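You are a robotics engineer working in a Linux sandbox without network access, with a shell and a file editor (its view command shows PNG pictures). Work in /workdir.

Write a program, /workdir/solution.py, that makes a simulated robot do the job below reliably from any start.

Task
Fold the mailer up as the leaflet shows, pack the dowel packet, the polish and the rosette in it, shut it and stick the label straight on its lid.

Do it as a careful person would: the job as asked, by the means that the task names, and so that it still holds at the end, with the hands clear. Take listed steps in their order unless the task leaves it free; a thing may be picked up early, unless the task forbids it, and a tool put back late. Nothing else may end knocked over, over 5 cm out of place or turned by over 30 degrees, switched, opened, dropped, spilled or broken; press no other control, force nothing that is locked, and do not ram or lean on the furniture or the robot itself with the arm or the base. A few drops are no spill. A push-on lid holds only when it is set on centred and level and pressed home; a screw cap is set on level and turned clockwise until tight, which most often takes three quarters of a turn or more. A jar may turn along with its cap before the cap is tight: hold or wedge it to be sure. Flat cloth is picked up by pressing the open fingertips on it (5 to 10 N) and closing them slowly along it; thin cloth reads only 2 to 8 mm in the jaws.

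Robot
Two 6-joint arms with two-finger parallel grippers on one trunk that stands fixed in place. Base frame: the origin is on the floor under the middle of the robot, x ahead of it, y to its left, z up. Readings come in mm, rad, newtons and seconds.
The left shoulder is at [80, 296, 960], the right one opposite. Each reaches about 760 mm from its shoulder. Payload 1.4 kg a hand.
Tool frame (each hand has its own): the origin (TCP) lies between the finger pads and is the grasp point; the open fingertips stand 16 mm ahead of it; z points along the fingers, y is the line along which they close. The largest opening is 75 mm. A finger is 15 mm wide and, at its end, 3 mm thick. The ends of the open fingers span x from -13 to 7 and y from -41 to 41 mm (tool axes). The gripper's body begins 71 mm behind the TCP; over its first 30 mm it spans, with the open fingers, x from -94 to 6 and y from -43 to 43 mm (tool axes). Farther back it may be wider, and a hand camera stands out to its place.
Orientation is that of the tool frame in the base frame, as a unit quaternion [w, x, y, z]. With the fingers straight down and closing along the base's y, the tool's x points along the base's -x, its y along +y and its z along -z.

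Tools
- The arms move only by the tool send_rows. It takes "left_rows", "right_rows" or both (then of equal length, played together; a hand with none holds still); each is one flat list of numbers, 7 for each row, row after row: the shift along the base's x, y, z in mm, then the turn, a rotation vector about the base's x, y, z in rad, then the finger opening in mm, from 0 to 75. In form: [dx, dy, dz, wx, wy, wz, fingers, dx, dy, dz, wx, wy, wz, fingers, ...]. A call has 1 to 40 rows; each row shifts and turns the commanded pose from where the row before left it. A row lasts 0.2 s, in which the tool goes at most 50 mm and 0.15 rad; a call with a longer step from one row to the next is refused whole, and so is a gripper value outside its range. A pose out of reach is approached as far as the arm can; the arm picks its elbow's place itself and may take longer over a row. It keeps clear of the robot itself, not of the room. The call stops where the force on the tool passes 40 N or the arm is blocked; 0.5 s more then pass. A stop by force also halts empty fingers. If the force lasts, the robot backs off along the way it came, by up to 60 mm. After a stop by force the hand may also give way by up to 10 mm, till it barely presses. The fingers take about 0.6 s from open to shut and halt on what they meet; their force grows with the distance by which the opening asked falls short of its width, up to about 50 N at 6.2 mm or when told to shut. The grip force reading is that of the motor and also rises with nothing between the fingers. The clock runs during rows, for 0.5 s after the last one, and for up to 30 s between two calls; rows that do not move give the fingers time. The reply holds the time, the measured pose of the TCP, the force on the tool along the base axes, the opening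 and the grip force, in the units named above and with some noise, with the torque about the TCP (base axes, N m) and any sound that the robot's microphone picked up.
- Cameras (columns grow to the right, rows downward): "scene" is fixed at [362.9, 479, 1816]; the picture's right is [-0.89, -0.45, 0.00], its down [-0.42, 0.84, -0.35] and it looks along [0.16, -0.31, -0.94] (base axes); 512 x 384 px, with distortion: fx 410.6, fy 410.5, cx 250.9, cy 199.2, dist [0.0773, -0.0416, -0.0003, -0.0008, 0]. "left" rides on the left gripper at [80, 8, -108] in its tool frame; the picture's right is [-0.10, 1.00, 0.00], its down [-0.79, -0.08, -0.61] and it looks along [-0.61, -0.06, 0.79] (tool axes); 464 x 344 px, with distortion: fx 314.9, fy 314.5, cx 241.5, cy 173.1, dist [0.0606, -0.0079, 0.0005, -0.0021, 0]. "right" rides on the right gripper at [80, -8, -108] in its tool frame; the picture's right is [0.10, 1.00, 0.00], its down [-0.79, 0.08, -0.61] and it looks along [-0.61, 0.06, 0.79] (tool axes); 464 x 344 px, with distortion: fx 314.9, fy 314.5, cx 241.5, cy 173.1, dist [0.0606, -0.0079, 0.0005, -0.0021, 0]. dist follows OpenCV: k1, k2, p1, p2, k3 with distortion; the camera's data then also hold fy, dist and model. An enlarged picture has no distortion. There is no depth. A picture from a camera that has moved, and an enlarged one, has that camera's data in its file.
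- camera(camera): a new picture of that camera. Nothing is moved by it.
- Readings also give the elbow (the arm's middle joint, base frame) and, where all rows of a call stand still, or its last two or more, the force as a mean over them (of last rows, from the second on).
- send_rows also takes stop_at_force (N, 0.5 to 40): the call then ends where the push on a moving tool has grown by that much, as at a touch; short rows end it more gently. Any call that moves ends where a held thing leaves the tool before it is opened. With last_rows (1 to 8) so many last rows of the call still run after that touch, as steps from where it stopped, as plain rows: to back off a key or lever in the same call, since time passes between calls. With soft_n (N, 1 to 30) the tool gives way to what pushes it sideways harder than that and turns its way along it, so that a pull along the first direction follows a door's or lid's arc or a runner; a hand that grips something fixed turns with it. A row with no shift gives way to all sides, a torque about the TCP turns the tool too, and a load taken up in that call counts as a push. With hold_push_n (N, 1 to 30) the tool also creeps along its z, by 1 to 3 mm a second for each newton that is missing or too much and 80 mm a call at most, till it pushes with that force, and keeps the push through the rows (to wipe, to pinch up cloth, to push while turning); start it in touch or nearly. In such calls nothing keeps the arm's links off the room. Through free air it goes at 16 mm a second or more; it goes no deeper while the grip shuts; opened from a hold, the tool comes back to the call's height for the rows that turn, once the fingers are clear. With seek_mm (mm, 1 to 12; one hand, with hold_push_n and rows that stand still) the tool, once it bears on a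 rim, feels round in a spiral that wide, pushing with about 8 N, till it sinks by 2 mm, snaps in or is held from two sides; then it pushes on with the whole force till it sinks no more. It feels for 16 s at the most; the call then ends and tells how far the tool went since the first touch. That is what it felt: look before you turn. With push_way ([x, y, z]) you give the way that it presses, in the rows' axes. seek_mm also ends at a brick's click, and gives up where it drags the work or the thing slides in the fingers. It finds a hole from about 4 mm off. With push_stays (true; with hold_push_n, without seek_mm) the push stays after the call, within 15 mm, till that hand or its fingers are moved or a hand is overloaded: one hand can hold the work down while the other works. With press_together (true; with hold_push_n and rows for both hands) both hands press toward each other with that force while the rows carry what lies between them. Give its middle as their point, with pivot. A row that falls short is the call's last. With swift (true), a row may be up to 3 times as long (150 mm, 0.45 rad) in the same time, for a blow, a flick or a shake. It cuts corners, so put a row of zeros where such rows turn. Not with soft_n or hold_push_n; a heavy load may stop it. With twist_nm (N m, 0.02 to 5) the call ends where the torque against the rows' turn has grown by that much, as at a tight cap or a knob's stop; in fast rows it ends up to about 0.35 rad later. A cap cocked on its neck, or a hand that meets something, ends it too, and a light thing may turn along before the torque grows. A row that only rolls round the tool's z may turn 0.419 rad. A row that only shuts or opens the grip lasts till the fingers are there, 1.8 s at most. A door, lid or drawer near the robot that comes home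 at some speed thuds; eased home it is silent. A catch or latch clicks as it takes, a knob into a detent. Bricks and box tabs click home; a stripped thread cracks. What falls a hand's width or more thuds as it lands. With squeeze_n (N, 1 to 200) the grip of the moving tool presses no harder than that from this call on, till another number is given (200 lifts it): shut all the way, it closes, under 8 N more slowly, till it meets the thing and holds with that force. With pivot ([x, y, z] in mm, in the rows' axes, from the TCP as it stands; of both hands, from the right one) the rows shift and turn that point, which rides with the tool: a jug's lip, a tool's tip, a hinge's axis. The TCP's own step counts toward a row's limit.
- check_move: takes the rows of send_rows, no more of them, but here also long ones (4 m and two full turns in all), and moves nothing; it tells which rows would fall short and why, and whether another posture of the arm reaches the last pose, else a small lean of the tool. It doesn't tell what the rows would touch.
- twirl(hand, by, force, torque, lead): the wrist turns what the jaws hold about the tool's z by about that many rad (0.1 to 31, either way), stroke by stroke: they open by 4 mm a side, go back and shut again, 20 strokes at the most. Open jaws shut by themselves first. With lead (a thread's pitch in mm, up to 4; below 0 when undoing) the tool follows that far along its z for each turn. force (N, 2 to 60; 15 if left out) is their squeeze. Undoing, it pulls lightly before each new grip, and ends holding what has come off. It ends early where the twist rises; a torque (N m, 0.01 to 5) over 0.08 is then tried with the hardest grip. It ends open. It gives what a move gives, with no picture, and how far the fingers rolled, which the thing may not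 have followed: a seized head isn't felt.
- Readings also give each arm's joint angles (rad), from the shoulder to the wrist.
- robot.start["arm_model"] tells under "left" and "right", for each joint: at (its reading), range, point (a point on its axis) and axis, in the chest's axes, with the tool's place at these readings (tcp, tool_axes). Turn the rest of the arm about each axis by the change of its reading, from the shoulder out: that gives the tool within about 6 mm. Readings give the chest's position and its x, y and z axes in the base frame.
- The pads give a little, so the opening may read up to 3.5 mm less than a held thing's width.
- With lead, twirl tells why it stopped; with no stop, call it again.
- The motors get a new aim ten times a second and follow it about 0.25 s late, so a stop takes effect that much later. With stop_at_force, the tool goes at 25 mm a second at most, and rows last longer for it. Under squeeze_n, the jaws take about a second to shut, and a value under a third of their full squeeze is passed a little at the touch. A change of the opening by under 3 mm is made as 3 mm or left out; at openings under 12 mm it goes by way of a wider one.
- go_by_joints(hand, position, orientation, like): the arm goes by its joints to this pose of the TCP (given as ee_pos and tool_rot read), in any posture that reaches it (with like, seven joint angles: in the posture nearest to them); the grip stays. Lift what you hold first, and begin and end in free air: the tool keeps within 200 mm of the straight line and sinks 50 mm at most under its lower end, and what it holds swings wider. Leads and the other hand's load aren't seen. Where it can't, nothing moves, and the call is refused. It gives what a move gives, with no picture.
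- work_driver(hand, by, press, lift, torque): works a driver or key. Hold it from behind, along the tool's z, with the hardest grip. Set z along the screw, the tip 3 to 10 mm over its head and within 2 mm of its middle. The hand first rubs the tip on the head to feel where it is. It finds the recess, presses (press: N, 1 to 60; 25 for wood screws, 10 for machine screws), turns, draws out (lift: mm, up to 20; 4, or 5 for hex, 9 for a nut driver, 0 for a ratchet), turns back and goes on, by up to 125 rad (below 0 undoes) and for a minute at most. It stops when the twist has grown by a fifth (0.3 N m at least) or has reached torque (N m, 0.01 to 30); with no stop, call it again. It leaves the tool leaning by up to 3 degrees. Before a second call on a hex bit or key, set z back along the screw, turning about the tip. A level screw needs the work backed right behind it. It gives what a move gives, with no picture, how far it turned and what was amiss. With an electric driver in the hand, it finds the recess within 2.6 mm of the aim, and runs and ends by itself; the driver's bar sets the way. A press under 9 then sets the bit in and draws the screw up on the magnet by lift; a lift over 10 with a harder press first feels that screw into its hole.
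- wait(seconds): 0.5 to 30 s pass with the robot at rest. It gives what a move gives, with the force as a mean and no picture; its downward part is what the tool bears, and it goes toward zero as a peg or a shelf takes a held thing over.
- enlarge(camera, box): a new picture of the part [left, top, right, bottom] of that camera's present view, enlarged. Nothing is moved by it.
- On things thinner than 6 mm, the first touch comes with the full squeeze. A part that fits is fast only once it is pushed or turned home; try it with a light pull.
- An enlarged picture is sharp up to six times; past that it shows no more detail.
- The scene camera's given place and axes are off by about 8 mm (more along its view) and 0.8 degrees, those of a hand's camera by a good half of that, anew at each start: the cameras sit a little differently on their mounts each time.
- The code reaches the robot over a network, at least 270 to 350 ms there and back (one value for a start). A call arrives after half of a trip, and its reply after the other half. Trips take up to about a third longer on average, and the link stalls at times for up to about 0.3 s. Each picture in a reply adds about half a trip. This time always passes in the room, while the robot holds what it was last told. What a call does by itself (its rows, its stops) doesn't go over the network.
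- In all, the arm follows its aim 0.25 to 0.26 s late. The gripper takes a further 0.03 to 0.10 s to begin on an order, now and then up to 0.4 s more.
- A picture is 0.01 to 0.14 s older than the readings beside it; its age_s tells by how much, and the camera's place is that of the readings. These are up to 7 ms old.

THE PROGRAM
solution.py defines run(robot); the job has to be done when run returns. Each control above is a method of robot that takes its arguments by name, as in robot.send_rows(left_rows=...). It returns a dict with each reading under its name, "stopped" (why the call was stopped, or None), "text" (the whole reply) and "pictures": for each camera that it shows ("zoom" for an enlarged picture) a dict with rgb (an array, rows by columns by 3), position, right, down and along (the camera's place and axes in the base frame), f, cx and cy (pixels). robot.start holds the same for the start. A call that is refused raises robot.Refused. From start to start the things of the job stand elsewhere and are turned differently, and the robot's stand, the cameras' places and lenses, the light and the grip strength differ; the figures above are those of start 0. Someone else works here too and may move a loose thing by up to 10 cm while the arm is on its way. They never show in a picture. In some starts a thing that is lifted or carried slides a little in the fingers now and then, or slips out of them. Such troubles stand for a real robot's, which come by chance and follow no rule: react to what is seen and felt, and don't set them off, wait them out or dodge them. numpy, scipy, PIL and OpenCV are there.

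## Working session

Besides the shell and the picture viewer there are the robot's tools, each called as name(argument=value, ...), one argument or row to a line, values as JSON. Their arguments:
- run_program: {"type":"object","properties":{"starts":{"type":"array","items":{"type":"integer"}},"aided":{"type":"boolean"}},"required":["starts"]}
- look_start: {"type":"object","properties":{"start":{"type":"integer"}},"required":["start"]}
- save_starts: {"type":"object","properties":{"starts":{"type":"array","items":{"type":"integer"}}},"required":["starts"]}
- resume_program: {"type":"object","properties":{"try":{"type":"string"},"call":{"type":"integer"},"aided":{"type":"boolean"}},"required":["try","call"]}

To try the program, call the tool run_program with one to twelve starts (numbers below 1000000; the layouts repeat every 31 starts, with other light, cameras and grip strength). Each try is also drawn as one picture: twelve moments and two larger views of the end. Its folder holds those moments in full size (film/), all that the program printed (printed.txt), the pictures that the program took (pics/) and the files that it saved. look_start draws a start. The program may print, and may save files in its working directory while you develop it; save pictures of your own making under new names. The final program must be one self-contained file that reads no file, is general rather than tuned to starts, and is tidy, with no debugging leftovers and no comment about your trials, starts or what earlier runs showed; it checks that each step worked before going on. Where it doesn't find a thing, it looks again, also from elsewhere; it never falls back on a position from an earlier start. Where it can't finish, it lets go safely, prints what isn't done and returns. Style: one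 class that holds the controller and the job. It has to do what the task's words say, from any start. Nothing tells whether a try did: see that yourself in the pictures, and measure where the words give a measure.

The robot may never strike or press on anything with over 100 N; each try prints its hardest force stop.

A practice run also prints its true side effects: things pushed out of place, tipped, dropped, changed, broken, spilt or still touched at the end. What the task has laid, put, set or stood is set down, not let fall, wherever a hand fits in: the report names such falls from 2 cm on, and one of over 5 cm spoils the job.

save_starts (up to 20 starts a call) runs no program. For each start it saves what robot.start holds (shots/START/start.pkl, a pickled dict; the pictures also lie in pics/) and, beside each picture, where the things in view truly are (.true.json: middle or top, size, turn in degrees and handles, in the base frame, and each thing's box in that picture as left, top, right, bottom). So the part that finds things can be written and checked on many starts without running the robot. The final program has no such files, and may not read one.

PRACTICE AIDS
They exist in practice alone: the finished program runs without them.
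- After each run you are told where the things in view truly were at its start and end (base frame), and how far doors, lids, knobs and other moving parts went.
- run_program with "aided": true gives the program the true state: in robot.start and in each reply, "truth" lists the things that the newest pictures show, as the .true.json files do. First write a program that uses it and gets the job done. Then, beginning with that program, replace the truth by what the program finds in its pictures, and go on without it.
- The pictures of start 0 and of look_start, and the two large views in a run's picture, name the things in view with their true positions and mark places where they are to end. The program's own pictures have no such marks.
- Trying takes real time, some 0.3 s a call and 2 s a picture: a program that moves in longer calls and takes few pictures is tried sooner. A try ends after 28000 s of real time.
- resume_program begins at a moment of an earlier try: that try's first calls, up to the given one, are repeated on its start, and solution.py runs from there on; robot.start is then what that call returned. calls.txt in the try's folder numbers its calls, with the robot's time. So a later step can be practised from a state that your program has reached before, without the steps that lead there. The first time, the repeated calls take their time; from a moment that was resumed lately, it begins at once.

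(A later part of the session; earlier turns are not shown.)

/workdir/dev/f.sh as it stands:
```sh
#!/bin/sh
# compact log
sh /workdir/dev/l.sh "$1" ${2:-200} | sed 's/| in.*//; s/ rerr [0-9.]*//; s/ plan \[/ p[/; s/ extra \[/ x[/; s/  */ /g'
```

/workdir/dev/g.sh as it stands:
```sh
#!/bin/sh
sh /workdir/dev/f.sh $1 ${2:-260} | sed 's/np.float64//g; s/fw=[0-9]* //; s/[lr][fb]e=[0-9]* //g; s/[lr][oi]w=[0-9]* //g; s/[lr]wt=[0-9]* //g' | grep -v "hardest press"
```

```bash
cd /workdir/dev; sh g.sh 080 | cut -c1-250 | tail -150; cat /tmp/dry1/out.txt
```

```text
[999] lw=105 l=10 t=90 
[1000] [127, 3] p[2.3 1.7 0.1] x[-0.6 0.5 0.3] lag 3.8/3.9 held [ 5.5 6.5 -2.5] l tipM [-66.1, 27.4, 100.9] err [-1.4, 2.7, 1.9] F [-2.5, 0.5, -0.8] g 0.0
[1001] lw=119 l=7 t=90 
[1002] [127, 3] p[2.3 1.7 0.1] x[-0.2 0.7 0.4] lag -3.2/3.5 held [ 5.6 6.7 -2.5] l tipM [-60.7, 32.3, 103.4] err [1.6, 3.4, 4.4] F [-1.4, -2.4, 0.5] g 0.0
[1003] lw=129 l=6 t=90 
[1004] [145, -2] p[ 1.6 2.3 -0.1] x[-0.5 0.2 0.4] lag 0.1/3.3 held [ 6.7 8.3 -1.6] l tipM [-55.5, 44.2, 104.6] err [-2.2, 3.9, 3.2] F [-0.8, -2.9, -0.1] g 0.0
[1005] lw=147 l=5 t=90 
[1006] [163, -3] p[ 0.8 2.7 -0.2] x[-0.1 -0.1 0.4] lag -0.2/4.9 held [ 8.6 10.8 -0.6] l tipM [-50.1, 55.8, 106.0] err [-3.1, 4.5, 3.9] F [-1.6, -3.3, 0.5] g 0.0
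[1007] lw=161 l=2 t=90 
[1008] peek lw=161 l=2 t=90 
[1012] MARK done t 2915.1
[1015] match 1 76.4 251.5 []
[1015] seen [401.3, 91.5, -103.2] bw=90 l=11 t=89 lw=90 | true (([405.0, 93.0, 743.0], -102.0), ([401.0, 94.0, 741.0], -102.0)) 1.3
[1015] MARK fold the left wing t 2926.1
[1015] fold fold the right wing 10.7
[1015] plan right (1.6, 31, (15, 35), 90) 10.7 [-89.7, -18.0, 42.0] [0.0, 0.8, -0.6] [-1.0, 0.0, 0.0] 26.0 0.0
[1017] refine left [-0.3, -3.4, -1.7] 132.1 205
[1020] hold l tipM [-89.9, -17.5, 42.9] err [-0.2, 0.5, 0.9] F [-0.8, -2.2, 1.9] g 8.7
[1022] refine right [1.1, 0.4, 0.1] 45.8 93
[1027] [18, 24] p[-0.9 -2.5 -1.1] x[0. 0. 0.] lag 4.1/6.8 held [ 3.4 -3.3 -0.6] r tipM [113.9, 34.8, 95.9] err [1.1, 2.5, -3.0] F [-0.2, 4.6, 0.3] g 0.0
[1028] rw=15 lw=90 
[1029] [18, 24] p[-0.9 -2.5 -1.1] x[ 0.3 -0.7 0.1] lag -7.2/7.3 held [ 4.1 -4.3 -0.7] r tipM [120.2, 22.1, 88.3] err [4.2, -6.4, -9.6] F [0.8, 3.1, -1.3] g 0.0
[1030] rw=32 lw=90 
[1031] [36, 21] p[-1.7 -2.1 -0.8] x[ 0.6 -0.1 0.3] lag -3.9/7.5 held [ 3.8 -4.1 -0.7] r tipM [116.5, 15.8, 89.2] err [2.3, -4.7, -6.1] F [0.9, 3.7, -1.3] g 0.0
[1032] rw=42 lw=90 
[1033] [54, 17] p[-2.3 -1.6 -0.5] x[0.5 0.6 0.6] lag 2.9/5.1 held [ 3.6 -3.9 -0.9] r tipM [108.5, 19.6, 96.2] err [-0.1, 4.7, 1.9] F [0.7, 3.5, -0.6] g 0.0
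[1034] rw=47 lw=90 
[1035] [72, 14] p[-2.7 -0.8 -0.2] x[ 0.5 -0.1 0.3] lag -0.4/3.4 held [ 0.9 -1.6 -2.4] r tipM [98.4, 9.4, 94.4] err [-1.9, -1.8, -0.2] F [0.5, 1.3, 0.1] g 0.0
[1036] rw=70 lw=90 
[1037] [91, 10] p[-2.8 0. 0. ] x[0.5 0.1 0.4] lag 1.3/1.6 held [-1.6 1. -2.7] r tipM [86.2, 15.0, 99.0] err [-1.2, 2.3, 4.2] F [3.3, 0.0, 1.1] g 0.0
[1038] rw=87 lw=90 
[1039] [109, 5] p[-2.7 0.9 0.1] x[ 0.4 -0.1 0.4] lag 1.7/1.7 held [-4.4 3.5 -2.7] r tipM [72.7, 21.1, 101.6] err [-1.2, 1.7, 3.9] F [2.6, -1.4, 1.3] g 0.0
[1040] rw=108 lw=90 l=9 
[1041] [127, 0] p[-2.3 1.7 -0. ] x[ 0.1 -0.1 0.4] lag 2.8/2.9 held [-7.4 6.6 -1.5] r tipM [61.0, 32.3, 103.6] err [-0.1, 2.2, 3.1] F [4.3, -2.4, 0.6] g 0.0
[1042] rw=126 lw=90 l=5 
[1043] [145, -5] p[-1.6 2.3 -0.2] x[-0.2 0.1 0.4] lag 4.7/5.7 held [-11.4 10.2 -0.2] r tipM [53.6, 44.1, 104.7] err [1.6, 1.9, 1.3] F [2.3, -2.8, 0.3] g 0.0
[1044] rw=138 lw=90 l=1 t=90 
[1045] [145, -5] p[-1.6 2.3 -0.2] x[-0.8 0.4 0.4] lag -3.5/5.4 held [-11.4 10.6 0. ] r tipM [43.9, 48.6, 113.6] err [-4.2, 2.5, 9.1] F [2.6, -2.9, 1.4] g 0.0
[1046] rw=154 lw=90 l=0 t=90 
[1047] [163, -6] p[-0.8 2.7 -0.3] x[-0.1 0.3 0.4] lag -3.7/3.7 held [-12. 10.7 0.6] r tipM [41.6, 58.3, 111.1] err [-1.3, 4.6, 6.5] F [1.4, -3.0, 0.5] g 0.0
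[1048] rw=172 lw=90 l=-1 t=90 
[1049] peek rw=172 lw=90 l=-1 t=90 
[1053] MARK done t 3000.8
[1055] match 1 79.8 264.5 []
[1055] seen [410.9, 95.2, -101.6] bw=90 l=8 t=86 lw=91 rw=96 | true (([414.0, 97.0, 743.0], -101.0), ([410.0, 98.0, 741.0], -101.0)) 0.9
[1055] MARK fold the right wing t 3007.6
[1055] fold shut the lid 9.0
[1055] plan left (6.0, (0, 25), -20, -1) 9.0
[1057] refine left [-1.7, -0.9, -1.4] 66.1 105
[1060] [8, 86] p[ 0. -0.1 -0.1] x[0. 0. 0.] l tipM [0.1, 32.6, 155.0] err [1.0, -1.0, -0.8] F [0.6, -0.2, 1.2] g 31.6
[1061] bw=89 rw=95 lw=90 l=5 t=90 
[1062] [14, 92] p[ 0. -0.5 -0.6] x[-0.2 0.1 0.2] l tipM [-2.2, 19.2, 147.6] err [-1.4, -2.9, -1.9] F [-0.1, 2.2, 0.9] g 28.8
[1063] bw=89 rw=95 lw=90 l=10 t=92 
[1064] [26, 106] p[ 0. -0.9 -2.1] x[-0. 0.3 0.4] l tipM [-2.3, 2.5, 132.7] err [-1.5, -1.7, -0.4] F [-1.9, 2.2, 2.9] g 25.7
[1065] bw=91 rw=95 lw=90 l=20 t=108 
[1066] [32, 110] p[ 0. -0.4 -2.2] x[0.3 0.6 0.2] l tipM [-2.1, -2.5, 125.1] err [-1.3, 0.5, 0.8] F [0.6, 1.7, 3.3] g 28.2
[1067] bw=91 rw=95 lw=90 l=23 t=116 
[1068] [38, 115] p[ 0. -0. -2.3] x[ 0.6 0.6 -0.1] l tipM [-1.6, -4.1, 119.3] err [-0.8, 4.7, 4.5] F [-0.3, 0.5, 3.0] g 28.2
[1069] bw=91 rw=95 lw=90 l=26 t=122 
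[1070] [45, 118] p[ 0. 0.4 -2.2] x[ 1. 0.5 -0.9] l tipM [-0.8, -6.0, 110.4] err [0.0, 7.2, 5.2] F [-1.2, 1.5, 3.5] g 31.3
[1071] bw=91 rw=95 lw=90 l=30 t=128 
[1072] [51, 121] p[ 0. 0.7 -2.1] x[ 1.1 0. -1.5] l tipM [-0.9, -11.5, 101.4] err [-0.1, 5.4, 4.9] F [-1.5, 1.3, 4.3] g 31.3
[1073] bw=91 rw=95 lw=90 l=37 t=129 
[1074] [58, 122] p[ 0. 1.1 -2. ] x[ 1.4 -0.1 -2.2] l tipM [-0.5, -15.3, 93.2] err [0.3, 5.0, 4.1] F [-0.9, -0.7, 4.0] g 30.7
[1075] bw=91 rw=95 lw=90 l=44 t=131 
[1076] [64, 121] p[ 0. 1.4 -1.9] x[ 1.4 -0.4 -2.6] l tipM [0.0, -20.1, 82.7] err [0.8, 2.7, 1.6] F [-1.5, -1.1, 5.9] g 30.7
[1077] bw=91 rw=95 lw=90 l=55 t=131 
[1078] [70, 116] p[ 0. 1.4 -1.9] x[ 1.1 -0.8 -2.5] l tipM [-0.6, -26.7, 69.9] err [0.3, -1.3, -3.0] F [1.0, -1.2, 4.7] g 35.0
[1079] bw=91 rw=95 lw=90 l=67 t=122 
[1080] [72, 100] p[ 0. -0.5 -1.5] x[ 0.6 -1.2 -1.5] l tipM [1.1, -44.5, 65.2] err [1.9, -7.0, -2.9] F [-0.6, 1.4, 1.2] g 56.4
[1081] bw=91 rw=95 lw=90 l=66 t=103 
[1082] [80, 96] p[ 0. -0.3 -1.6] x[ 0.5 -0.5 -1.5] l tipM [1.9, -47.1, 58.4] err [2.7, -0.8, -0.5] F [-0.4, 0.6, 3.1] g 56.4
[1083] bw=91 rw=95 lw=90 l=72 t=102 
[1084] [90, 90] p[ 0. -0. -1.6] x[-0.3 -0.9 -0.9] l tipM [0.1, -51.5, 47.7] err [1.0, 0.1, 0.1] F [1.9, 0.4, 5.4] g 56.4
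[1085] bw=91 rw=95 lw=90 l=83 t=95 
[1086] pressed l tipM [-0.1, -52.6, 45.4] err [0.7, -1.0, -2.2] F [1.5, 1.5, 4.6] g 56.7
[1087] peek bw=91 rw=95 lw=90 l=86 t=95 
[1088] pressed l tipM [-4.3, -57.6, 37.5] err [-3.5, -5.9, -10.1] F [1.2, 1.2, 7.0] g 56.7
[1089] peek bw=91 rw=95 lw=90 l=91 t=94 
[1090] pressed l tipM [-5.7, -60.9, 34.5] err [-4.9, -9.3, -13.0] F [-0.8, -1.5, 16.3] g 57.0
[1091] peek bw=91 rw=95 lw=90 l=91 t=94 
[1094] MARK done t 3075.3
[1097] match 1 63.5 181.1 ['tuck']
[1099] match 2 59.4 370.1 ['lid', 'back wall']
[1101] match 3 56.7 582.6 ['lid', 'tuck', 'back wall']
[1101] seen [390.5, 104.0, -99.4] bw=90 l=75 t=93 lw=91 rw=95 | true fw=89 bw=91 rw=95 lw=90 l=71 t=102 (([395.0, 105.0, 743.0], -99.0), ([391.0, 106.0, 741
[1101] MARK shut the lid t 3097.2
[1101] fold shut the lid -11.2
[1101] plan right (2.0, (-10, 25), 10, -1) -11.2
[1105] refine right [4.9, -1.2, 2.3] 94.0 138
[1107] [75, 93] p[ 0. 0.1 -0.1] x[0. 0. 0.] r tipM [0.9, -28.4, 69.6] err [0.7, 1.9, -0.1] F [-0.5, -0.1, 0.6] g 44.3
[1108] bw=91 rw=95 lw=90 l=70 t=102 
[1109] [81, 99] p[ 0. 0.4 -0.3] x[-0. -0.3 0.1] r tipM [-0.4, -25.9, 65.0] err [-0.6, 1.4, 5.9] F [0.1, -0.6, 1.9] g 44.6
[1110] bw=91 rw=95 lw=90 l=74 t=100 
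[1111] [62, 122] p[ 0. 1.6 -0.4] x[-0.3 -0.1 -1. ] r tipM [-0.1, -15.4, 83.3] err [-0.3, 6.3, 1.3] F [0.6, -0.1, -1.1] g 29.4
[1112] bw=91 rw=95 lw=90 l=63 t=117 
[1113] [64, 121] p[ 0. 1.6 -0.4] x[-0.2 -0.9 -0.8] r tipM [1.1, -18.7, 80.7] err [0.9, 3.5, 0.1] F [-3.0, 1.6, 0.6] g 31.9
[1114] bw=91 rw=95 lw=90 l=64 t=119 
[1115] [65, 120] p[ 0. 1.5 -0.4] x[-0.2 -1.4 -0.7] r tipM [0.8, -20.1, 78.5] err [0.6, 2.6, -0.7] F [-2.7, 0.4, 0.8] g 31.9
[1116] bw=91 rw=95 lw=90 l=67 t=118 
[1117] [66, 119] p[ 0. 1.5 -0.4] x[-0.2 -1.8 -0.4] r tipM [0.1, -22.3, 77.1] err [-0.1, 1.0, -0.7] F [-2.1, 0.2, 1.0] g 31.9
[1118] bw=91 rw=95 lw=90 l=68 t=116 
[1119] [67, 119] p[ 0. 1.5 -0.3] x[-0.1 -2. -0.2] r tipM [0.1, -23.5, 74.9] err [-0.2, 0.2, -1.4] F [-2.1, 1.2, 0.2] g 31.9
[1120] bw=91 rw=95 lw=90 l=70 t=114 
[1121] [68, 118] p[ 0. 1.5 -0.3] x[ 0. -2.1 0.2] r tipM [0.6, -26.0, 75.7] err [0.4, -1.9, 0.9] F [2.9, -0.6, 0.0] g 32.2
[1122] bw=91 rw=95 lw=90 l=69 t=110 
[1123] [69, 117] p[ 0. 1.4 -0.3] x[-0.1 -1.8 -0.2] r tipM [-0.1, -27.4, 73.5] err [-0.3, -2.9, 0.1] F [0.7, -0.4, 2.3] g 33.8
[1124] bw=91 rw=95 lw=90 l=71 t=106 
[1125] [70, 116] p[ 0. 1.4 -0.3] x[-0.2 -1.4 -0.4] r tipM [-0.2, -27.0, 72.0] err [-0.4, -2.1, 0.1] F [0.2, -1.5, 2.7] g 33.5
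[1126] bw=91 rw=95 lw=90 l=72 t=105 
[1127] [72, 100] p[ 0. -0. -0.] x[-0.2 -1.1 -0.5] r tipM [-0.4, -38.2, 65.0] err [-0.6, -1.2, -2.1] F [-3.2, 1.3, 1.8] g 55.8
[1128] bw=91 rw=95 lw=90 l=74 t=101 
[1129] [80, 96] p[ 0. -0. -0.1] x[ 0. -1.1 -0.1] r tipM [-1.2, -47.7, 57.0] err [-1.4, -1.9, -1.0] F [-0.4, -0.4, 1.5] g 55.8
[1130] bw=91 rw=95 lw=90 l=80 t=97 
[1131] [90, 90] p[ 0. -0. -0.4] x[ 0.2 -0.9 0.1] r tipM [-1.2, -48.4, 51.4] err [-1.4, 2.8, 4.8] F [-0.2, 1.2, 2.5] g 55.8
[1132] bw=91 rw=95 lw=90 l=84 t=94 
[1133] [90, 90] p[ 0. -0. -0.4] x[ 0.1 -1. -0.7] r tipM [-1.1, -49.6, 49.9] err [-1.3, 1.6, 3.3] F [0.3, 1.8, 3.7] g 55.8
[1134] bw=91 rw=95 lw=90 l=85 t=93 
[1135] pressed r tipM [1.4, -53.1, 42.3] err [1.2, -1.9, -4.3] F [-1.0, -0.4, 6.8] g 55.8
[1136] peek bw=91 rw=95 lw=90 l=91 t=92 
[1137] pressed r tipM [2.1, -54.7, 38.6] err [1.9, -3.5, -8.0] F [0.5, -1.2, 10.7] g 55.8
[1138] peek bw=91 rw=95 lw=90 l=91 t=92 
[1139] pressed r tipM [2.6, -56.4, 35.3] err [2.4, -5.2, -11.3] F [1.1, -2.3, 18.2] g 56.1
[1140] peek bw=91 rw=95 lw=90 l=91 t=92 
[1143] MARK done t 3184.1
[1144] match 1 60.6 160.8 ['tuck']
[1146] match 2 59.1 354.8 ['lid', 'back wall']
[1148] match 3 56.3 531.9 ['lid', 'tuck', 'back wall']
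[1148] seen [384.0, 103.8, -98.7] bw=90 l=77 t=92 lw=92 rw=95 | true fw=89 rw=95 lw=90 l=71 t=101 (([388.0, 105.0, 743.0], -98.0), ([384.0, 106.0, 74
[1148] MARK shut the lid t 3203.7
[1148] fold shut the lid -13.5
[1150] best 46.7 1 113
[1150] target [384.0, 103.8, -98.7] None
[1150] MARK relocated t 3220.7
[1150] fold shut the lid -11.3
[1150] Traceback (most recent call last):
 File "/workdir/dev/wrap.py", line 82, in go_on
 s.persist(step);s.mark('STEP '+name)
 ~~~~~~~~~^^^^^^
 File "/workdir/dev/job.py", line 2486, in persist
 if not step():
 ~~~~^^
 File "/workdir/dev/job.py", line 2351, in fold_once
 self.begin(name)
 ~~~~~~~~~~^^^^^^
 File "/workdir/dev/wrap.py", line 87, in begin
 if s.tries[name]>getattr(s,'most',9): raise TimeoutError('tries '+name)
 ^^^^^^^^^^^^^^^^^^^^^^^^^^^^^^^^^
TimeoutError: tries shut the lid

1  @2[409, 209, 13]  ltfw:l 6  rtfw:r 9  ltl:l 12 @1[454, 194, -9]  rtbw:l -4  rtfw:r 3 @1[319, 314, 81]  titlfe:r 6 @1[364, 359, 88]  titlbe:r -3  titrbe:l -4  titrfe:l 3  stbwu:r 12 @1[379, 269, 246]  stfwu:l 5  ltlow:l 5  ctlow:l -2  ltrow:r 10 @1[334, 314, 291]  ctrow:r -4 @1[394, 239, 276]  rtlow:l 7  rtrow:r -1 <futt> @1[364, 194, 291] <ptdp> <ptp> <ptr>  ftt:r 7  ftlw:l 13  ftrw:r 11  stl:l 9 <stm> @1[394, 194, 291] <ttl> <liotl>  :l 15 <pio>  | 2076s cpu 314
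2   ltfw:l 4  rtfw:r 13  ltl:l 13  rtbw:l -3 @2[404, -22, 249]  rtfw:r -2  titlbe:l -3  titlfe:l 13  titrbe:r 11  titrfe:r 13  stbwu:r 12  stfwu:r 13  ltlow:l 11  ctlow:l 8  ltrow:r 7 @1[449, 83, 249]  ctrow:r 10  rtlow:l 8  rtrow:r 11 <futt> <ptdp> <ptp> <ptr> @1[389, -127, 271]  ftt:l 9  ftlw:l 14  ftrw:r 12  stl:r 7 <stm> <ttl> <liotl>  :r 15 <pio>  | 1916s cpu 160
3  @1[450, 208, 5]  ltfw:l -11  rtfw:r 11  ltl:l 12  rtbw:l -6  rtfw:r -11 @1[315, 193, 87]  titlbe:r -3  titlfe:r 10  titrbe:l 12  titrfe:l 13  stbwu:l 2  stfwu:l 5  ltlow:r 13  ltrow:l 11  ctrow:l -3 @1[405, 238, -85]  ctlow:l 9  rtlow:l 8  rtrow:r 9 <futt> @1[390, 178, -85] <ptdp> <ptp> <ptr>  ftt:r 8  ftlw:l 12  ftrw:r 12  stl:l 9 <stm> <ttl> <liotl>  :l 15 <pio>  | 1886s cpu 203
4  @2[433, 194, -111]  ltfw:l -10  rtfw:l 9 FAIL there is no place at which the hands reach the mailer ['fold_once', 'relocate']  | 194s cpu 61
5   ltfw:l -0  rtfw:l 4  ltl:r 13 @1[526, 135, 36]  rtbw:l 8 @0[526, 135, 36] @0[526, 135, 36]  rtfw:r -25  titlbe:r -10  titlfe:r -1 @1[406, 135, -114]  titrbe:r 11  titrfe:r 11  stbwu:r 12  stfwu:l 12  ltlow:l 11  ctlow:l 9  ltrow:r 12 @1[421, 150, -99]  ctrow:r 10
```

View /workdir/runs/080_start20/film.png

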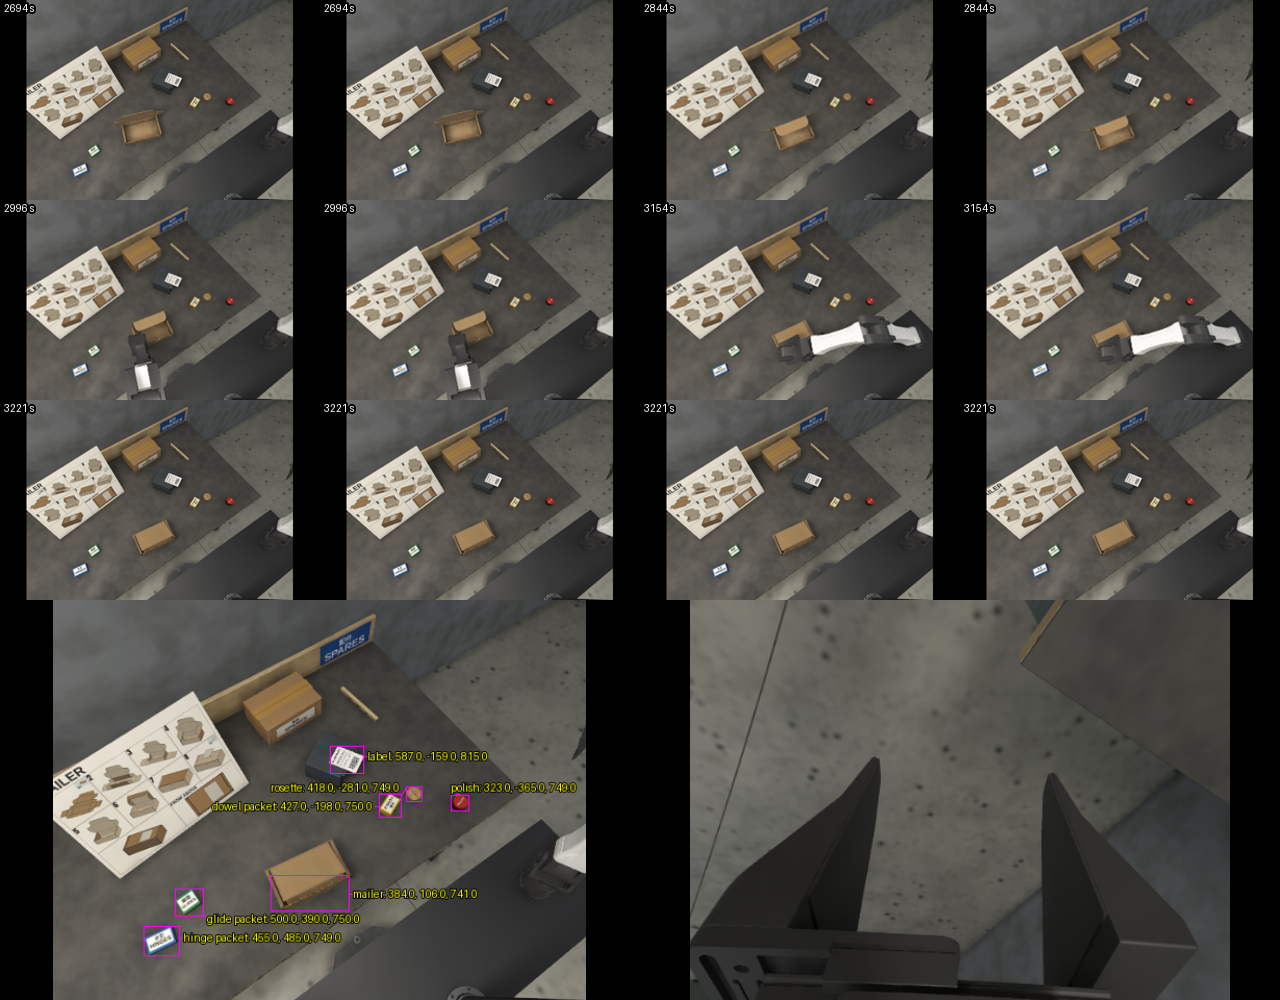

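```bash
cd /workdir/dev; sh g.sh 080 | cut -c1-220 | head -48; cat src/20_arm.py | sed -n '/def call/,/def views/p'
```

```text
/workdir/runs/080_start20
[939] fold fold the tuck 9.0
[939] plan right (3.0, 0, 35, 30, -1) 9.0 [-66.0, 44.1, 94.1] [0.7, 0.1, -0.7] [0.0, -1.0, -0.2] 26.0 0.0
[941] refine left [-1.5, 0.3, -2.8] 97.7 171
[943] hold l tipM [-66.3, 43.8, 93.4] err [-0.3, -0.3, -0.7] F [-1.7, -0.1, 2.3] g 2.2
[946] refine right [0.4, 0.3, 0.9] 52.7 67
[952] [16] p[ 0. -4.5 -2.3] x[0. 0. 0.] lag -0.7/4.3 held [ 0.5 -6.4 -1.1] r tipM [-2.9, 20.5, 180.3] err [-3.1, -5.0, -5.4] F [-2.4, 5.3, 2.5] g 0.0
[953] [32] p[ 0. -3.6 -3.4] x[ 0. -0.3 0.4] lag -3.7/4.9 held [ 0.4 -7.3 -1.6] r tipM [-2.7, 5.7, 173.0] err [-2.8, -1.6, -5.0] F [-2.1, 4.7, 2.6] g 0.0
[954] [48] p[ 0. -2.6 -4.3] x[ 0. -0.4 0.9] lag 3.2/5.3 held [ 0.1 -7.4 -1.8] r tipM [-2.7, 4.3, 171.7] err [-2.9, 5.0, 0.6] F [-3.4, 5.2, 2.9] g 0.0
[955] [48] p[ 0. -2.6 -4.3] x[ 0. -0.6 0.5] lag 0.5/4.3 held [ 0.2 -7.6 -1.8] r tipM [-2.9, 2.8, 169.4] err [-3.0, 3.7, -1.7] F [-0.5, 4.0, 4.9] g 0.0
[956] [64] p[ 0. -1.3 -4.9] x[ 0. -0.7 0.3] lag 9.1/11.1 held [ 0. -7.4 -1.9] r tipM [-2.5, 2.8, 170.3] err [-2.5, 8.4, 7.2] F [-1.7, 4.7, 4.2] g 0.0
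[957] [64] p[ 0. -1.3 -4.9] x[ 0. -1. -0.8] lag 7.7/9.6 held [ 0. -7.3 -2.1] r tipM [-3.0, 1.9, 169.0] err [-3.1, 7.5, 5.9] F [0.6, 3.7, 7.5] g 0.0
[958] [64] p[ 0. -1.3 -4.9] x[ 0. -1.3 -1.7] lag 5.2/7.2 held [ 0. -7.3 -2.1] r tipM [-2.6, 0.6, 166.7] err [-2.6, 6.2, 3.8] F [-0.1, 4.0, 6.7] g 0.0
[959] [64] p[ 0. -1.3 -4.9] x[ 0. -1.4 -2.3] lag 3.4/5.1 held [ 0. -7.3 -2.1] r tipM [-2.5, -1.0, 165.3] err [-2.5, 4.6, 2.4] F [-0.4, 3.5, 7.8] g 0.0
[960] [80] p[ 0. 0.1 -5. ] x[ 0. -0.7 -3. ] lag 0.2/3.4 held [-0. -7.1 -1.9] r tipM [-2.3, -4.3, 154.7] err [-2.3, 3.4, 0.4] F [-1.8, 3.0, 7.1] g 0.0
[961] [96] p[ 0. 1.5 -4.8] x[ 0. 0.1 -3.1] lag -2.6/8.6 held [ 0.1 -6.2 -2.2] r tipM [0.6, 1.7, 144.8] err [0.6, 9.1, -0.4] F [-1.1, 0.6, 8.2] g 0.0
[962] [112] p[ 0. 2.8 -4.2] x[ 0. 0.8 -2.7] lag -0.3/9.2 held [ 0.5 -4.9 -2.2] r tipM [1.1, 5.1, 140.6] err [0.9, 8.9, 4.7] F [1.4, -0.3, 8.8] g 0.0
[963] [128] p[ 0. 3.8 -3.3] x[ 0. 1.5 -2.3] lag 1.3/10.8 held [ 1.6 3.4 -1.3] r tipM [2.4, 16.4, 138.0] err [1.8, 14.1, 9.8] F [0.4, -2.9, 6.5] g 0.0
[964] [144] p[ 0. 4.6 -2.1] x[ 0. 2.2 -1.9] lag -6.9/6.9 held [ 1.7 9.1 -0.6] r tipM [5.2, 29.5, 121.3] err [3.6, 12.0, -1.7] F [0.5, -3.4, 2.2] g 0.0
[965] [160] p[ 0. 5. -0.8] x[ 0. 1.8 -1.1] lag -9.3/9.6 held [1.7 9.7 0.2] r tipM [6.6, 41.8, 120.9] err [5.0, 10.1, 1.3] F [0.9, -4.5, 1.0] g 0.0
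[966] peek bw=90 lw=0 l=11 t=168 
[971] MARK done t 2815.7
[973] match 1 78.0 239.4 ['tuck']
[975] match 2 64.3 47.4 []
[975] seen [396.7, 96.4, -102.4] bw=90 l=14 t=90 | true bw=90 l=11 t=90 (([400.0, 98.0, 743.0], -102.0), ([396.0, 99.0, 741.0], -102.0)) 4.6
[975] MARK fold the tuck t 2830.6
[975] fold fold the left wing 12.8
[975] plan left (1.0, 40, (15, 35), 45) 12.8 [89.7, 0.0, 42.0] [0.0, 0.4, -0.9] [1.0, 0.0, 0.0] 26.0 0.0
[979] refine right [0.4, -0.1, 1.1] 87.1 150
[982] hold r tipM [89.5, -0.4, 42.1] err [-0.2, -0.4, 0.1] F [0.6, -0.3, 1.4] g 8.7
[984] refine left [-1.6, 0.7, -0.2] 69.4 97
[988] [18, 27] p[ 0.9 -2.4 -1.2] x[0. 0. 0.] lag 1.1/3.8 held [-1.1 -3.9 -3.4] l tipM [-108.9, 25.9, 94.3] err [3.0, -2.3, -2.0] F [-1.1, 3.0, 0.4] g 0.0
[989] bw=91 lw=10 l=22 
[990] [36, 24] p[ 1.7 -2.1 -0.9] x[-0.2 -0.4 0.1] lag 3.0/5.5 held [-1.8 -6.1 -3.7] l tipM [-109.5, 20.0, 93.0] err [1.1, 2.2, 2.3] F [-1.4, 5.6, -0.3] g 0.0
[991] bw=91 lw=16 l=22 
[992] [54, 20] p[ 2.3 -1.6 -0.6] x[-0.1 -1. -0.2] lag -2.8/2.8 held [-2.1 -6.7 -3.8] l tipM [-104.9, 7.7, 89.3] err [1.6, -2.8, -0.2] F [-2.0, 3.6, 0.2] g 0.0
[993] bw=91 lw=44 l=22 
[994] [72, 17] p[ 2.7 -0.8 -0.2] x[-0.1 -0.8 -0.1] lag -6.1/8.9 held [-0.8 -5.1 -3.9] l tipM [-94.2, -0.7, 89.0] err [5.0, -7.1, -0.7] F [-2.7, 2.0, -1.1] g 0.0
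[995] lw=78 l=15 
[996] [91, 14] p[2.8 0. 0. ] x[-0.6 -0.1 0.2] lag 0.5/4.3 held [ 0.8 -2.2 -3.5] l tipM [-87.5, 5.2, 91.0] err [1.2, -1.7, -0.1] F [-3.2, 0.4, -1.7] g 0.0
[997] lw=89 l=13 
[998] [109, 9] p[2.7 0.9 0.1] x[-0.6 0.2 0.3] lag 2.7/3.9 held [ 3.2 2.4 -2.7] l tipM [-76.3, 13.9, 96.0] err [0.8, 0.9, 1.1] F [-2.8, 1.3, -1.5] g 0.0
[999] lw=105 l=10 t=90 
[1000] [127, 3] p[2.3 1.7 0.1] x[-0.6 0.5 0.3] lag 3.8/3.9 held [ 5.5 6.5 -2.5] l tipM [-66.1, 27.4, 100.9] err [-1.4, 2.7, 1.9] F [-2.5, 0.5, -0.8] g 0.0
[1001] lw=119 l=7 t=90 
[1002] [127, 3] p[2.3 1.7 0.1] x[-0.2 0.7 0.4] lag -3.2/3.5 held [ 5.6 6.7 -2.5] l tipM [-60.7, 32.3, 103.4] err [1.6, 3.4, 4.4] F [-1.4, -2.4, 0.5] g 0.0
[1003] lw=129 l=6 t=90 
[1004] [145, -2] p[ 1.6 2.3 -0.1] x[-0.5 0.2 0.4] lag 0.1/3.3 held [ 6.7 8.3 -1.6] l tipM [-55.5, 44.2, 104.6] err [-2.2, 3.9, 3.2] F [-0.8, -2.9, -0.1] g 0.0
    def call(self, name, **args):
        try:
            reply = getattr(self.robot, name)(**args)
        except self.robot.Refused as refusal:
            self.aim = {hand: self.links(hand) for hand in SIDES}
            raise Failure(f"the robot refused a call ({refusal})") from None
        if "left_ee_pos" in reply:
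            self.now = reply
            self.clicks += "click" in reply["text"]
        return reply

    def play(self, hand, plan, **options):
        """Send a list of (commanded joint angles, opening); tells whether the hand got to its end."""
        for first in range(0, len(plan), 40):
            commands, openings = zip((self.command[hand], None), *plan[first:first + 40])
            poses = [self.forward(hand, command)[:2] for command in commands]
            rows = [float(value) for (p0, R0), (p1, R1), opening in zip(poses, poses[1:], openings[1:])
                    for value in (*(p1 - p0), *log(R1 @ R0.T), opening)]
            reply = self.call("send_rows", **{hand + "_rows": rows}, **options)
            self.command[hand], self.grip[hand] = commands[-1], openings[-1]
            if reply["stopped"]:
                # A stop makes both arms slack, so one that was pressing has to press again.
                other = OTHER[hand]
                command, aim = self.command[other], self.aim[other]
                self.resync(hand)
                self.resync(other)
                if np.abs(command - aim).max() > 0.07:
                    self.aim[other] = aim
                    self.play(other, [(q, self.grip[other]) for q in np.linspace(self.command[other], command, 10)[1:]])
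                return False
            if short := re.search(r"out of reach.*?row (\d+).*?short by ([\d.]+) mm", reply["text"]):
                row = int(short[1])
                share = min(float(short[2]) / (np.linalg.norm(poses[row][0] - poses[row - 1][0]) + 0.1), 1)
                self.resync(hand)
                self.command[hand] = commands[row] + (commands[row - 1] - commands[row]) * share
                return False
        return True

    def resync(self, hand):
        self.command[hand], self.aim[hand] = self.joints(hand), self.links(hand)
        self.doubt[hand][:6, :6] += np.diag((4 * DOUBT[:6]) ** 2)

    def burden(self, hand, q):
        """How the joints' friction scales with the weight that they bear in a posture."""
        return np.r_[1, (0.05, 0.6, 0.85) + np.abs(levers(*self.forward(hand, q))) / (400, 700, 330), 1, 1]

    def track(self, hand, path):
        """Commands that take the joints along (angles, opening, force), ahead of their friction, and ease out."""
        plan, last, at = [], self.command[hand], self.links(hand)
        lead = np.clip((last - at) / (self.friction[hand] * self.burden(hand, at) + PLAY), -1, 1)
        for q, grip, force in path:
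            friction, moves = self.friction[hand] * self.burden(hand, q), np.abs(q - at) > DEADBAND
            self.way[hand] = np.where(moves, np.sign(q - at), self.way[hand])
            lead, at = np.where(moves, self.way[hand], lead), np.where(moves, q, at)
            steps = [at + lead * (friction + PLAY)]
            if force is not None:
                give = self.true_pose(hand, q)[2][:3].T @ force / STIFFNESS
                ahead = np.where(np.abs(q - self.aim[hand]) > 4e-4, lead, np.tanh(give / 0.005))
                steps = [q + give + ahead * (friction + PLAY)]
            if not plan and np.abs(steps[0] - q + self.aim[hand] - last).max() > 0.01:
                steps.insert(0, steps[0] - q + self.aim[hand])
            for step in steps:
                (p0, R0), (p1, R1) = self.forward(hand, last)[:2], self.forward(hand, step)[:2]
                n = int(max(np.linalg.norm(p1 - p0) / 46, np.linalg.norm(log(R1 @ R0.T)) / 0.135)) + 1
                plan += [(last + (step - last) * (i + 1) / n, grip) for i in range(n)]
                last = step
            self.aim[hand] = q
        before = plan[-2][0] if len(plan) > 1 else self.command[hand]
        return plan[:-1] + [(before + share * (last - before), plan[-1][1]) for share in (0.55, 0.85, 1, 1)]

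    def learn_friction(self, hand, before, most=np.inf):
        """After a move through free air, the joints' lags show their friction and where the command truly stands.

        If the hand ends more than so many mm off its goal, it is the command that is in doubt."""
        if np.linalg.norm(self.pose(hand)[0] - self.goal(hand)[0]) > most:
            self.doubt[hand][:6, :6] += np.diag((10 * DOUBT[:6]) ** 2)
        q, way = self.joints(hand), self.way[hand]
        burden, inverse = way * self.burden(hand, q), np.linalg.inv(self.true_pose(hand, q)[2])
        surplus = self.command[hand] - q - burden * self.friction[hand]
        k = (np.abs(q - before) > 0.002) | (way * surplus > 0)
        H, P = np.c_[inverse, np.diag(burden)][k], self.doubt[hand] + np.diag(DRIFT ** 2)
        noise = inverse[k] * (DOUBT[:6] / 3) ** 2 @ inverse[k].T + 0.0025 ** 2 * np.eye(k.sum())
        gain = P @ H.T @ np.linalg.inv(H @ P @ H.T + noise)
        change = gain @ surplus[k]
        self.command[hand], self.doubt[hand] = self.command[hand] - inverse @ change[:6], P - gain @ H @ P
        self.friction[hand] = np.clip(self.friction[hand] + change[6:], 0.4 * FRICTION, 2 * FRICTION)

    def trace(self, hand, stops, step):
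        """Joint path along straight lines through stops of (tip, axes, opening, force); None keeps a value."""
        q, grip, path = self.aim[hand], self.grip[hand], []
        p0, R0 = self.goal(hand)
        for stop in stops:
            p1, R1, opening, force = (*stop, None, None, None)[:4]
            p1, R1 = p0 if p1 is None else p1, R0 if R1 is None else R1
            start, grip = grip, grip if opening is None else float(opening)
            spin = log(R1 @ R0.T)
            n = int(max(np.linalg.norm(p1 - p0) / step, np.linalg.norm(spin) / min(0.12, step / 100),
                        abs(grip - start) / (2 * step))) + 1
            for u in (np.arange(n) + 1) / n:
                q = self.inverse(hand, p0 + (p1 - p0) * u, exp(spin * u) @ R0, q)
                path.append((q, start + (grip - start) * u, force))
            p0, R0 = p1, R1
        return path

    def move(self, hand, *stops, step=15.0, exact=None, rest=0, **options):
        """Go through some stops; tells whether nothing stopped the hand."""
        before, error, plan = self.joints(hand), self.error(hand), self.track(hand, self.trace(hand, stops, step))
        free = self.play(hand, plan + plan[-1:] * (1 if exact else rest), **options)
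        return free and (not exact or self.error(hand) < error + 11 and self.settle(hand, before, exact))

    def error(self, hand):
        (p, R), (goal, axes) = self.pose(hand), self.goal(hand)
        return np.linalg.norm(np.r_[p - goal, 50 * log(R @ axes.T)])

    def settle(self, hand, before, exact):
        """Correct a move till the tips are within so many mm of their goal; if they are held up, take that back."""
        friction, doubt, shift = self.friction[hand], self.doubt[hand].copy(), 0
        for again in (True, True, True, False):
            command = self.command[hand]
            self.learn_friction(hand, before)
            before, shift = self.joints(hand), shift + command - self.command[hand]
            if self.error(hand) < (exact if again else exact + 3):
                return True
            if not again:
                self.friction[hand], self.doubt[hand], self.command[hand] = friction, doubt, self.command[hand] + shift
            if not self.play(hand, self.track(hand, [(self.aim[hand], self.grip[hand], None)])):
                break
        self.note("NOT SETTLED", hand, self.error(hand))
        return False

    def map_room(self, without=None):
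        """Work out how far each place over the table is from all that stands on it, but for the mailer."""
        groups = [thing["points"] for name, thing in self.things.items() if name != without]
        index = np.round((np.concatenate([self.clutter, self.feeder, *groups]) - GRID[0, 0]) / (2 * CELL)).astype(int)
        free = np.ones((*GRID[::2, ::2].shape[:2], 64), bool)
        free[tuple(index[((index >= 0) & (index < free.shape)).all(1)].T)] = free[-1, -1, -1] = False
        self.room = 2 * CELL * distance_transform_edt(free).astype(np.float32) - 2

    def clearance(self, points):
        """How far points are from the robot's stand and from the things on the table."""
        x, y, z = np.moveaxis(points, -1, 0)
        plate = np.hypot(np.maximum(x - 182, 0), np.maximum(z - 865, 0))
        feet = np.hypot(np.maximum(np.hypot(x - 60, np.abs(y) - 300) - 76, 0), np.maximum(z - 985, 0))
        index = np.moveaxis(points - GRID[0, 0], -1, 0) / (2 * CELL)
        return np.min([plate, feet, map_coordinates(self.room, index, order=1, mode="nearest")], 0)

    def gaps(self, balls, card=None, place=None, other=None, touch=0.0):
        """Each ball's distance from the table, the card, the robot's body, the other things and the other arm."""
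        gap = np.hypot(np.maximum(balls[..., 2] - TABLE, 0), np.maximum(self.edge - balls[..., 0], 0))
        if card is not None:
            M, origin = box_frame(place)
            gap = np.minimum(gap, card.query((balls - origin) @ M, distance_upper_bound=100)[0] - CARD / 2)
        gap += touch
        gap[..., :UPPER_ARM] = np.minimum(gap[..., :UPPER_ARM], self.clearance(balls[..., :UPPER_ARM, :]))
        if other is not None:
            gap = np.minimum(gap, (cdist(balls.reshape(-1, 3), other) - RADII).min(1).reshape(gap.shape))
        return gap - RADII

    def surroundings(self, hand):
        other = self.balls(OTHER[hand], self.links(OTHER[hand]), self.width(OTHER[hand]))
        card = None if self.place is None else cKDTree(card_points(self.angles))
        return card, self.place, other

    def free_route(self, hand, goal, opening, load, wanted):
        """Postures that lead to a goal round whatever is in the way: two trees grow toward each other."""
        start, around = self.aim[hand], self.surroundings(hand)
        low, high = self.chain[hand]["range"].T + [[0.1], [-0.1]]
        low[2] += 0.45

        def spare(q):
            return self.gaps(self.balls(hand, q, opening), *around) - load * (np.arange(len(RADII)) < 2)

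        def advance(a, b):
            q = line(a, b, 0.035)
            needs = [np.minimum(gap + 40 * np.abs(q - end).max(1)[:, None], margin) for end, gap in ends]
            blocked = (spare(q) < np.minimum(*needs)).any(1)
            return np.r_[[a], q][blocked.argmax() * 3 // 4] if blocked.any() else b

        def backed(q, scatter):
            _, R, J = self.true_pose(hand, q)
            shift = self.rng.random(2) @ [Z, -R[:, 2]] + self.rng.normal(0, 0.25, 3)
            return q + scatter * np.clip(np.linalg.solve(J, np.r_[70 * shift, self.rng.normal(0, 0.06, 3)]), -0.6, 0.6)

        ends, trees = [(end, spare(end) - 1.5) for end in (start, goal)], ([[start]], [[goal]])
        for i in range(900):
            margin = np.interp(i, (100, 500), (wanted, 11))
            if i % 4 < 2:
                tree = trees[1 - i % 2]
                target = backed(tree[self.rng.integers(len(tree))][-1], min(i, 1))
            else:
                target = start + (goal - start) * self.rng.random() + self.rng.normal((0, -0.4, 0, 0.25, 0, 0), 0.3)
            target, halves = np.clip(target, low, high), []
            for tree in trees[::1 if i % 2 else -1]:
                route = min(tree, key=lambda route: np.abs(route[-1] - target).sum())
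                halves.append(route + [advance(route[-1], target)])
                target = halves[-1][-1]
                if np.abs(target - route[-1]).max() > 0.02:
                    tree.append(halves[-1])
            if np.array_equal(halves[0][-1], halves[1][-1]):
                route, short = (halves[0] + halves[1][-2::-1])[::1 if i % 2 else -1], [start]
                while len(route) > 1:
                    skip = next((n for n in range(len(route) - 1, 1, -1) if advance(route[0], route[n]) is route[n]), 1)
                    route = route[skip:]
                    short.append(route[0])
                return short
        raise Failure(f"the {hand} arm finds no free way")

    def travel(self, hand, goal, opening=None, load=0.0):
        """Go by the joints through free air; a load reaches that far round the fingertips."""
        opening = self.grip[hand] if opening is None else opening
        for margin in (25, 45, 60):
            route = self.free_route(hand, goal, opening, load, margin)
            self.away = [other for other in self.away if other != hand] + [hand]
            path = [(q, opening, None) for a, b in zip(route, route[1:]) for q in line(a, b, 0.075)]
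            plan, before = self.track(hand, path), self.joints(hand)
            empty = self.width(hand) < self.grip[hand] + 3
            if self.play(hand, plan + plan[-1:], **dict(squeeze_n=200) if empty else {}):
                return self.learn_friction(hand, before, 25)
        raise Failure(f"the {hand} arm met something on its way")

    def go(self, hand, tip, R, opening=None, load=0.0):
        self.travel(hand, self.inverse(hand, tip, R), opening, load)

    def park(self, *hands):
        """Take these hands aside, the one that moved last first."""
        for hand in [hand for hand in self.away[::-1] if hand in hands]:
            out = vec(0.45, -0.9 * SIDES[hand], 0)
            self.go(hand, self.chain[hand]["foot"] + 270 * out, turn(Z, heading(out)) @ DOWN)
            self.away.remove(hand)
            self.fix[hand][6:9] -= self.corrected[hand]
            self.corrected[hand] = 0 * Z
```

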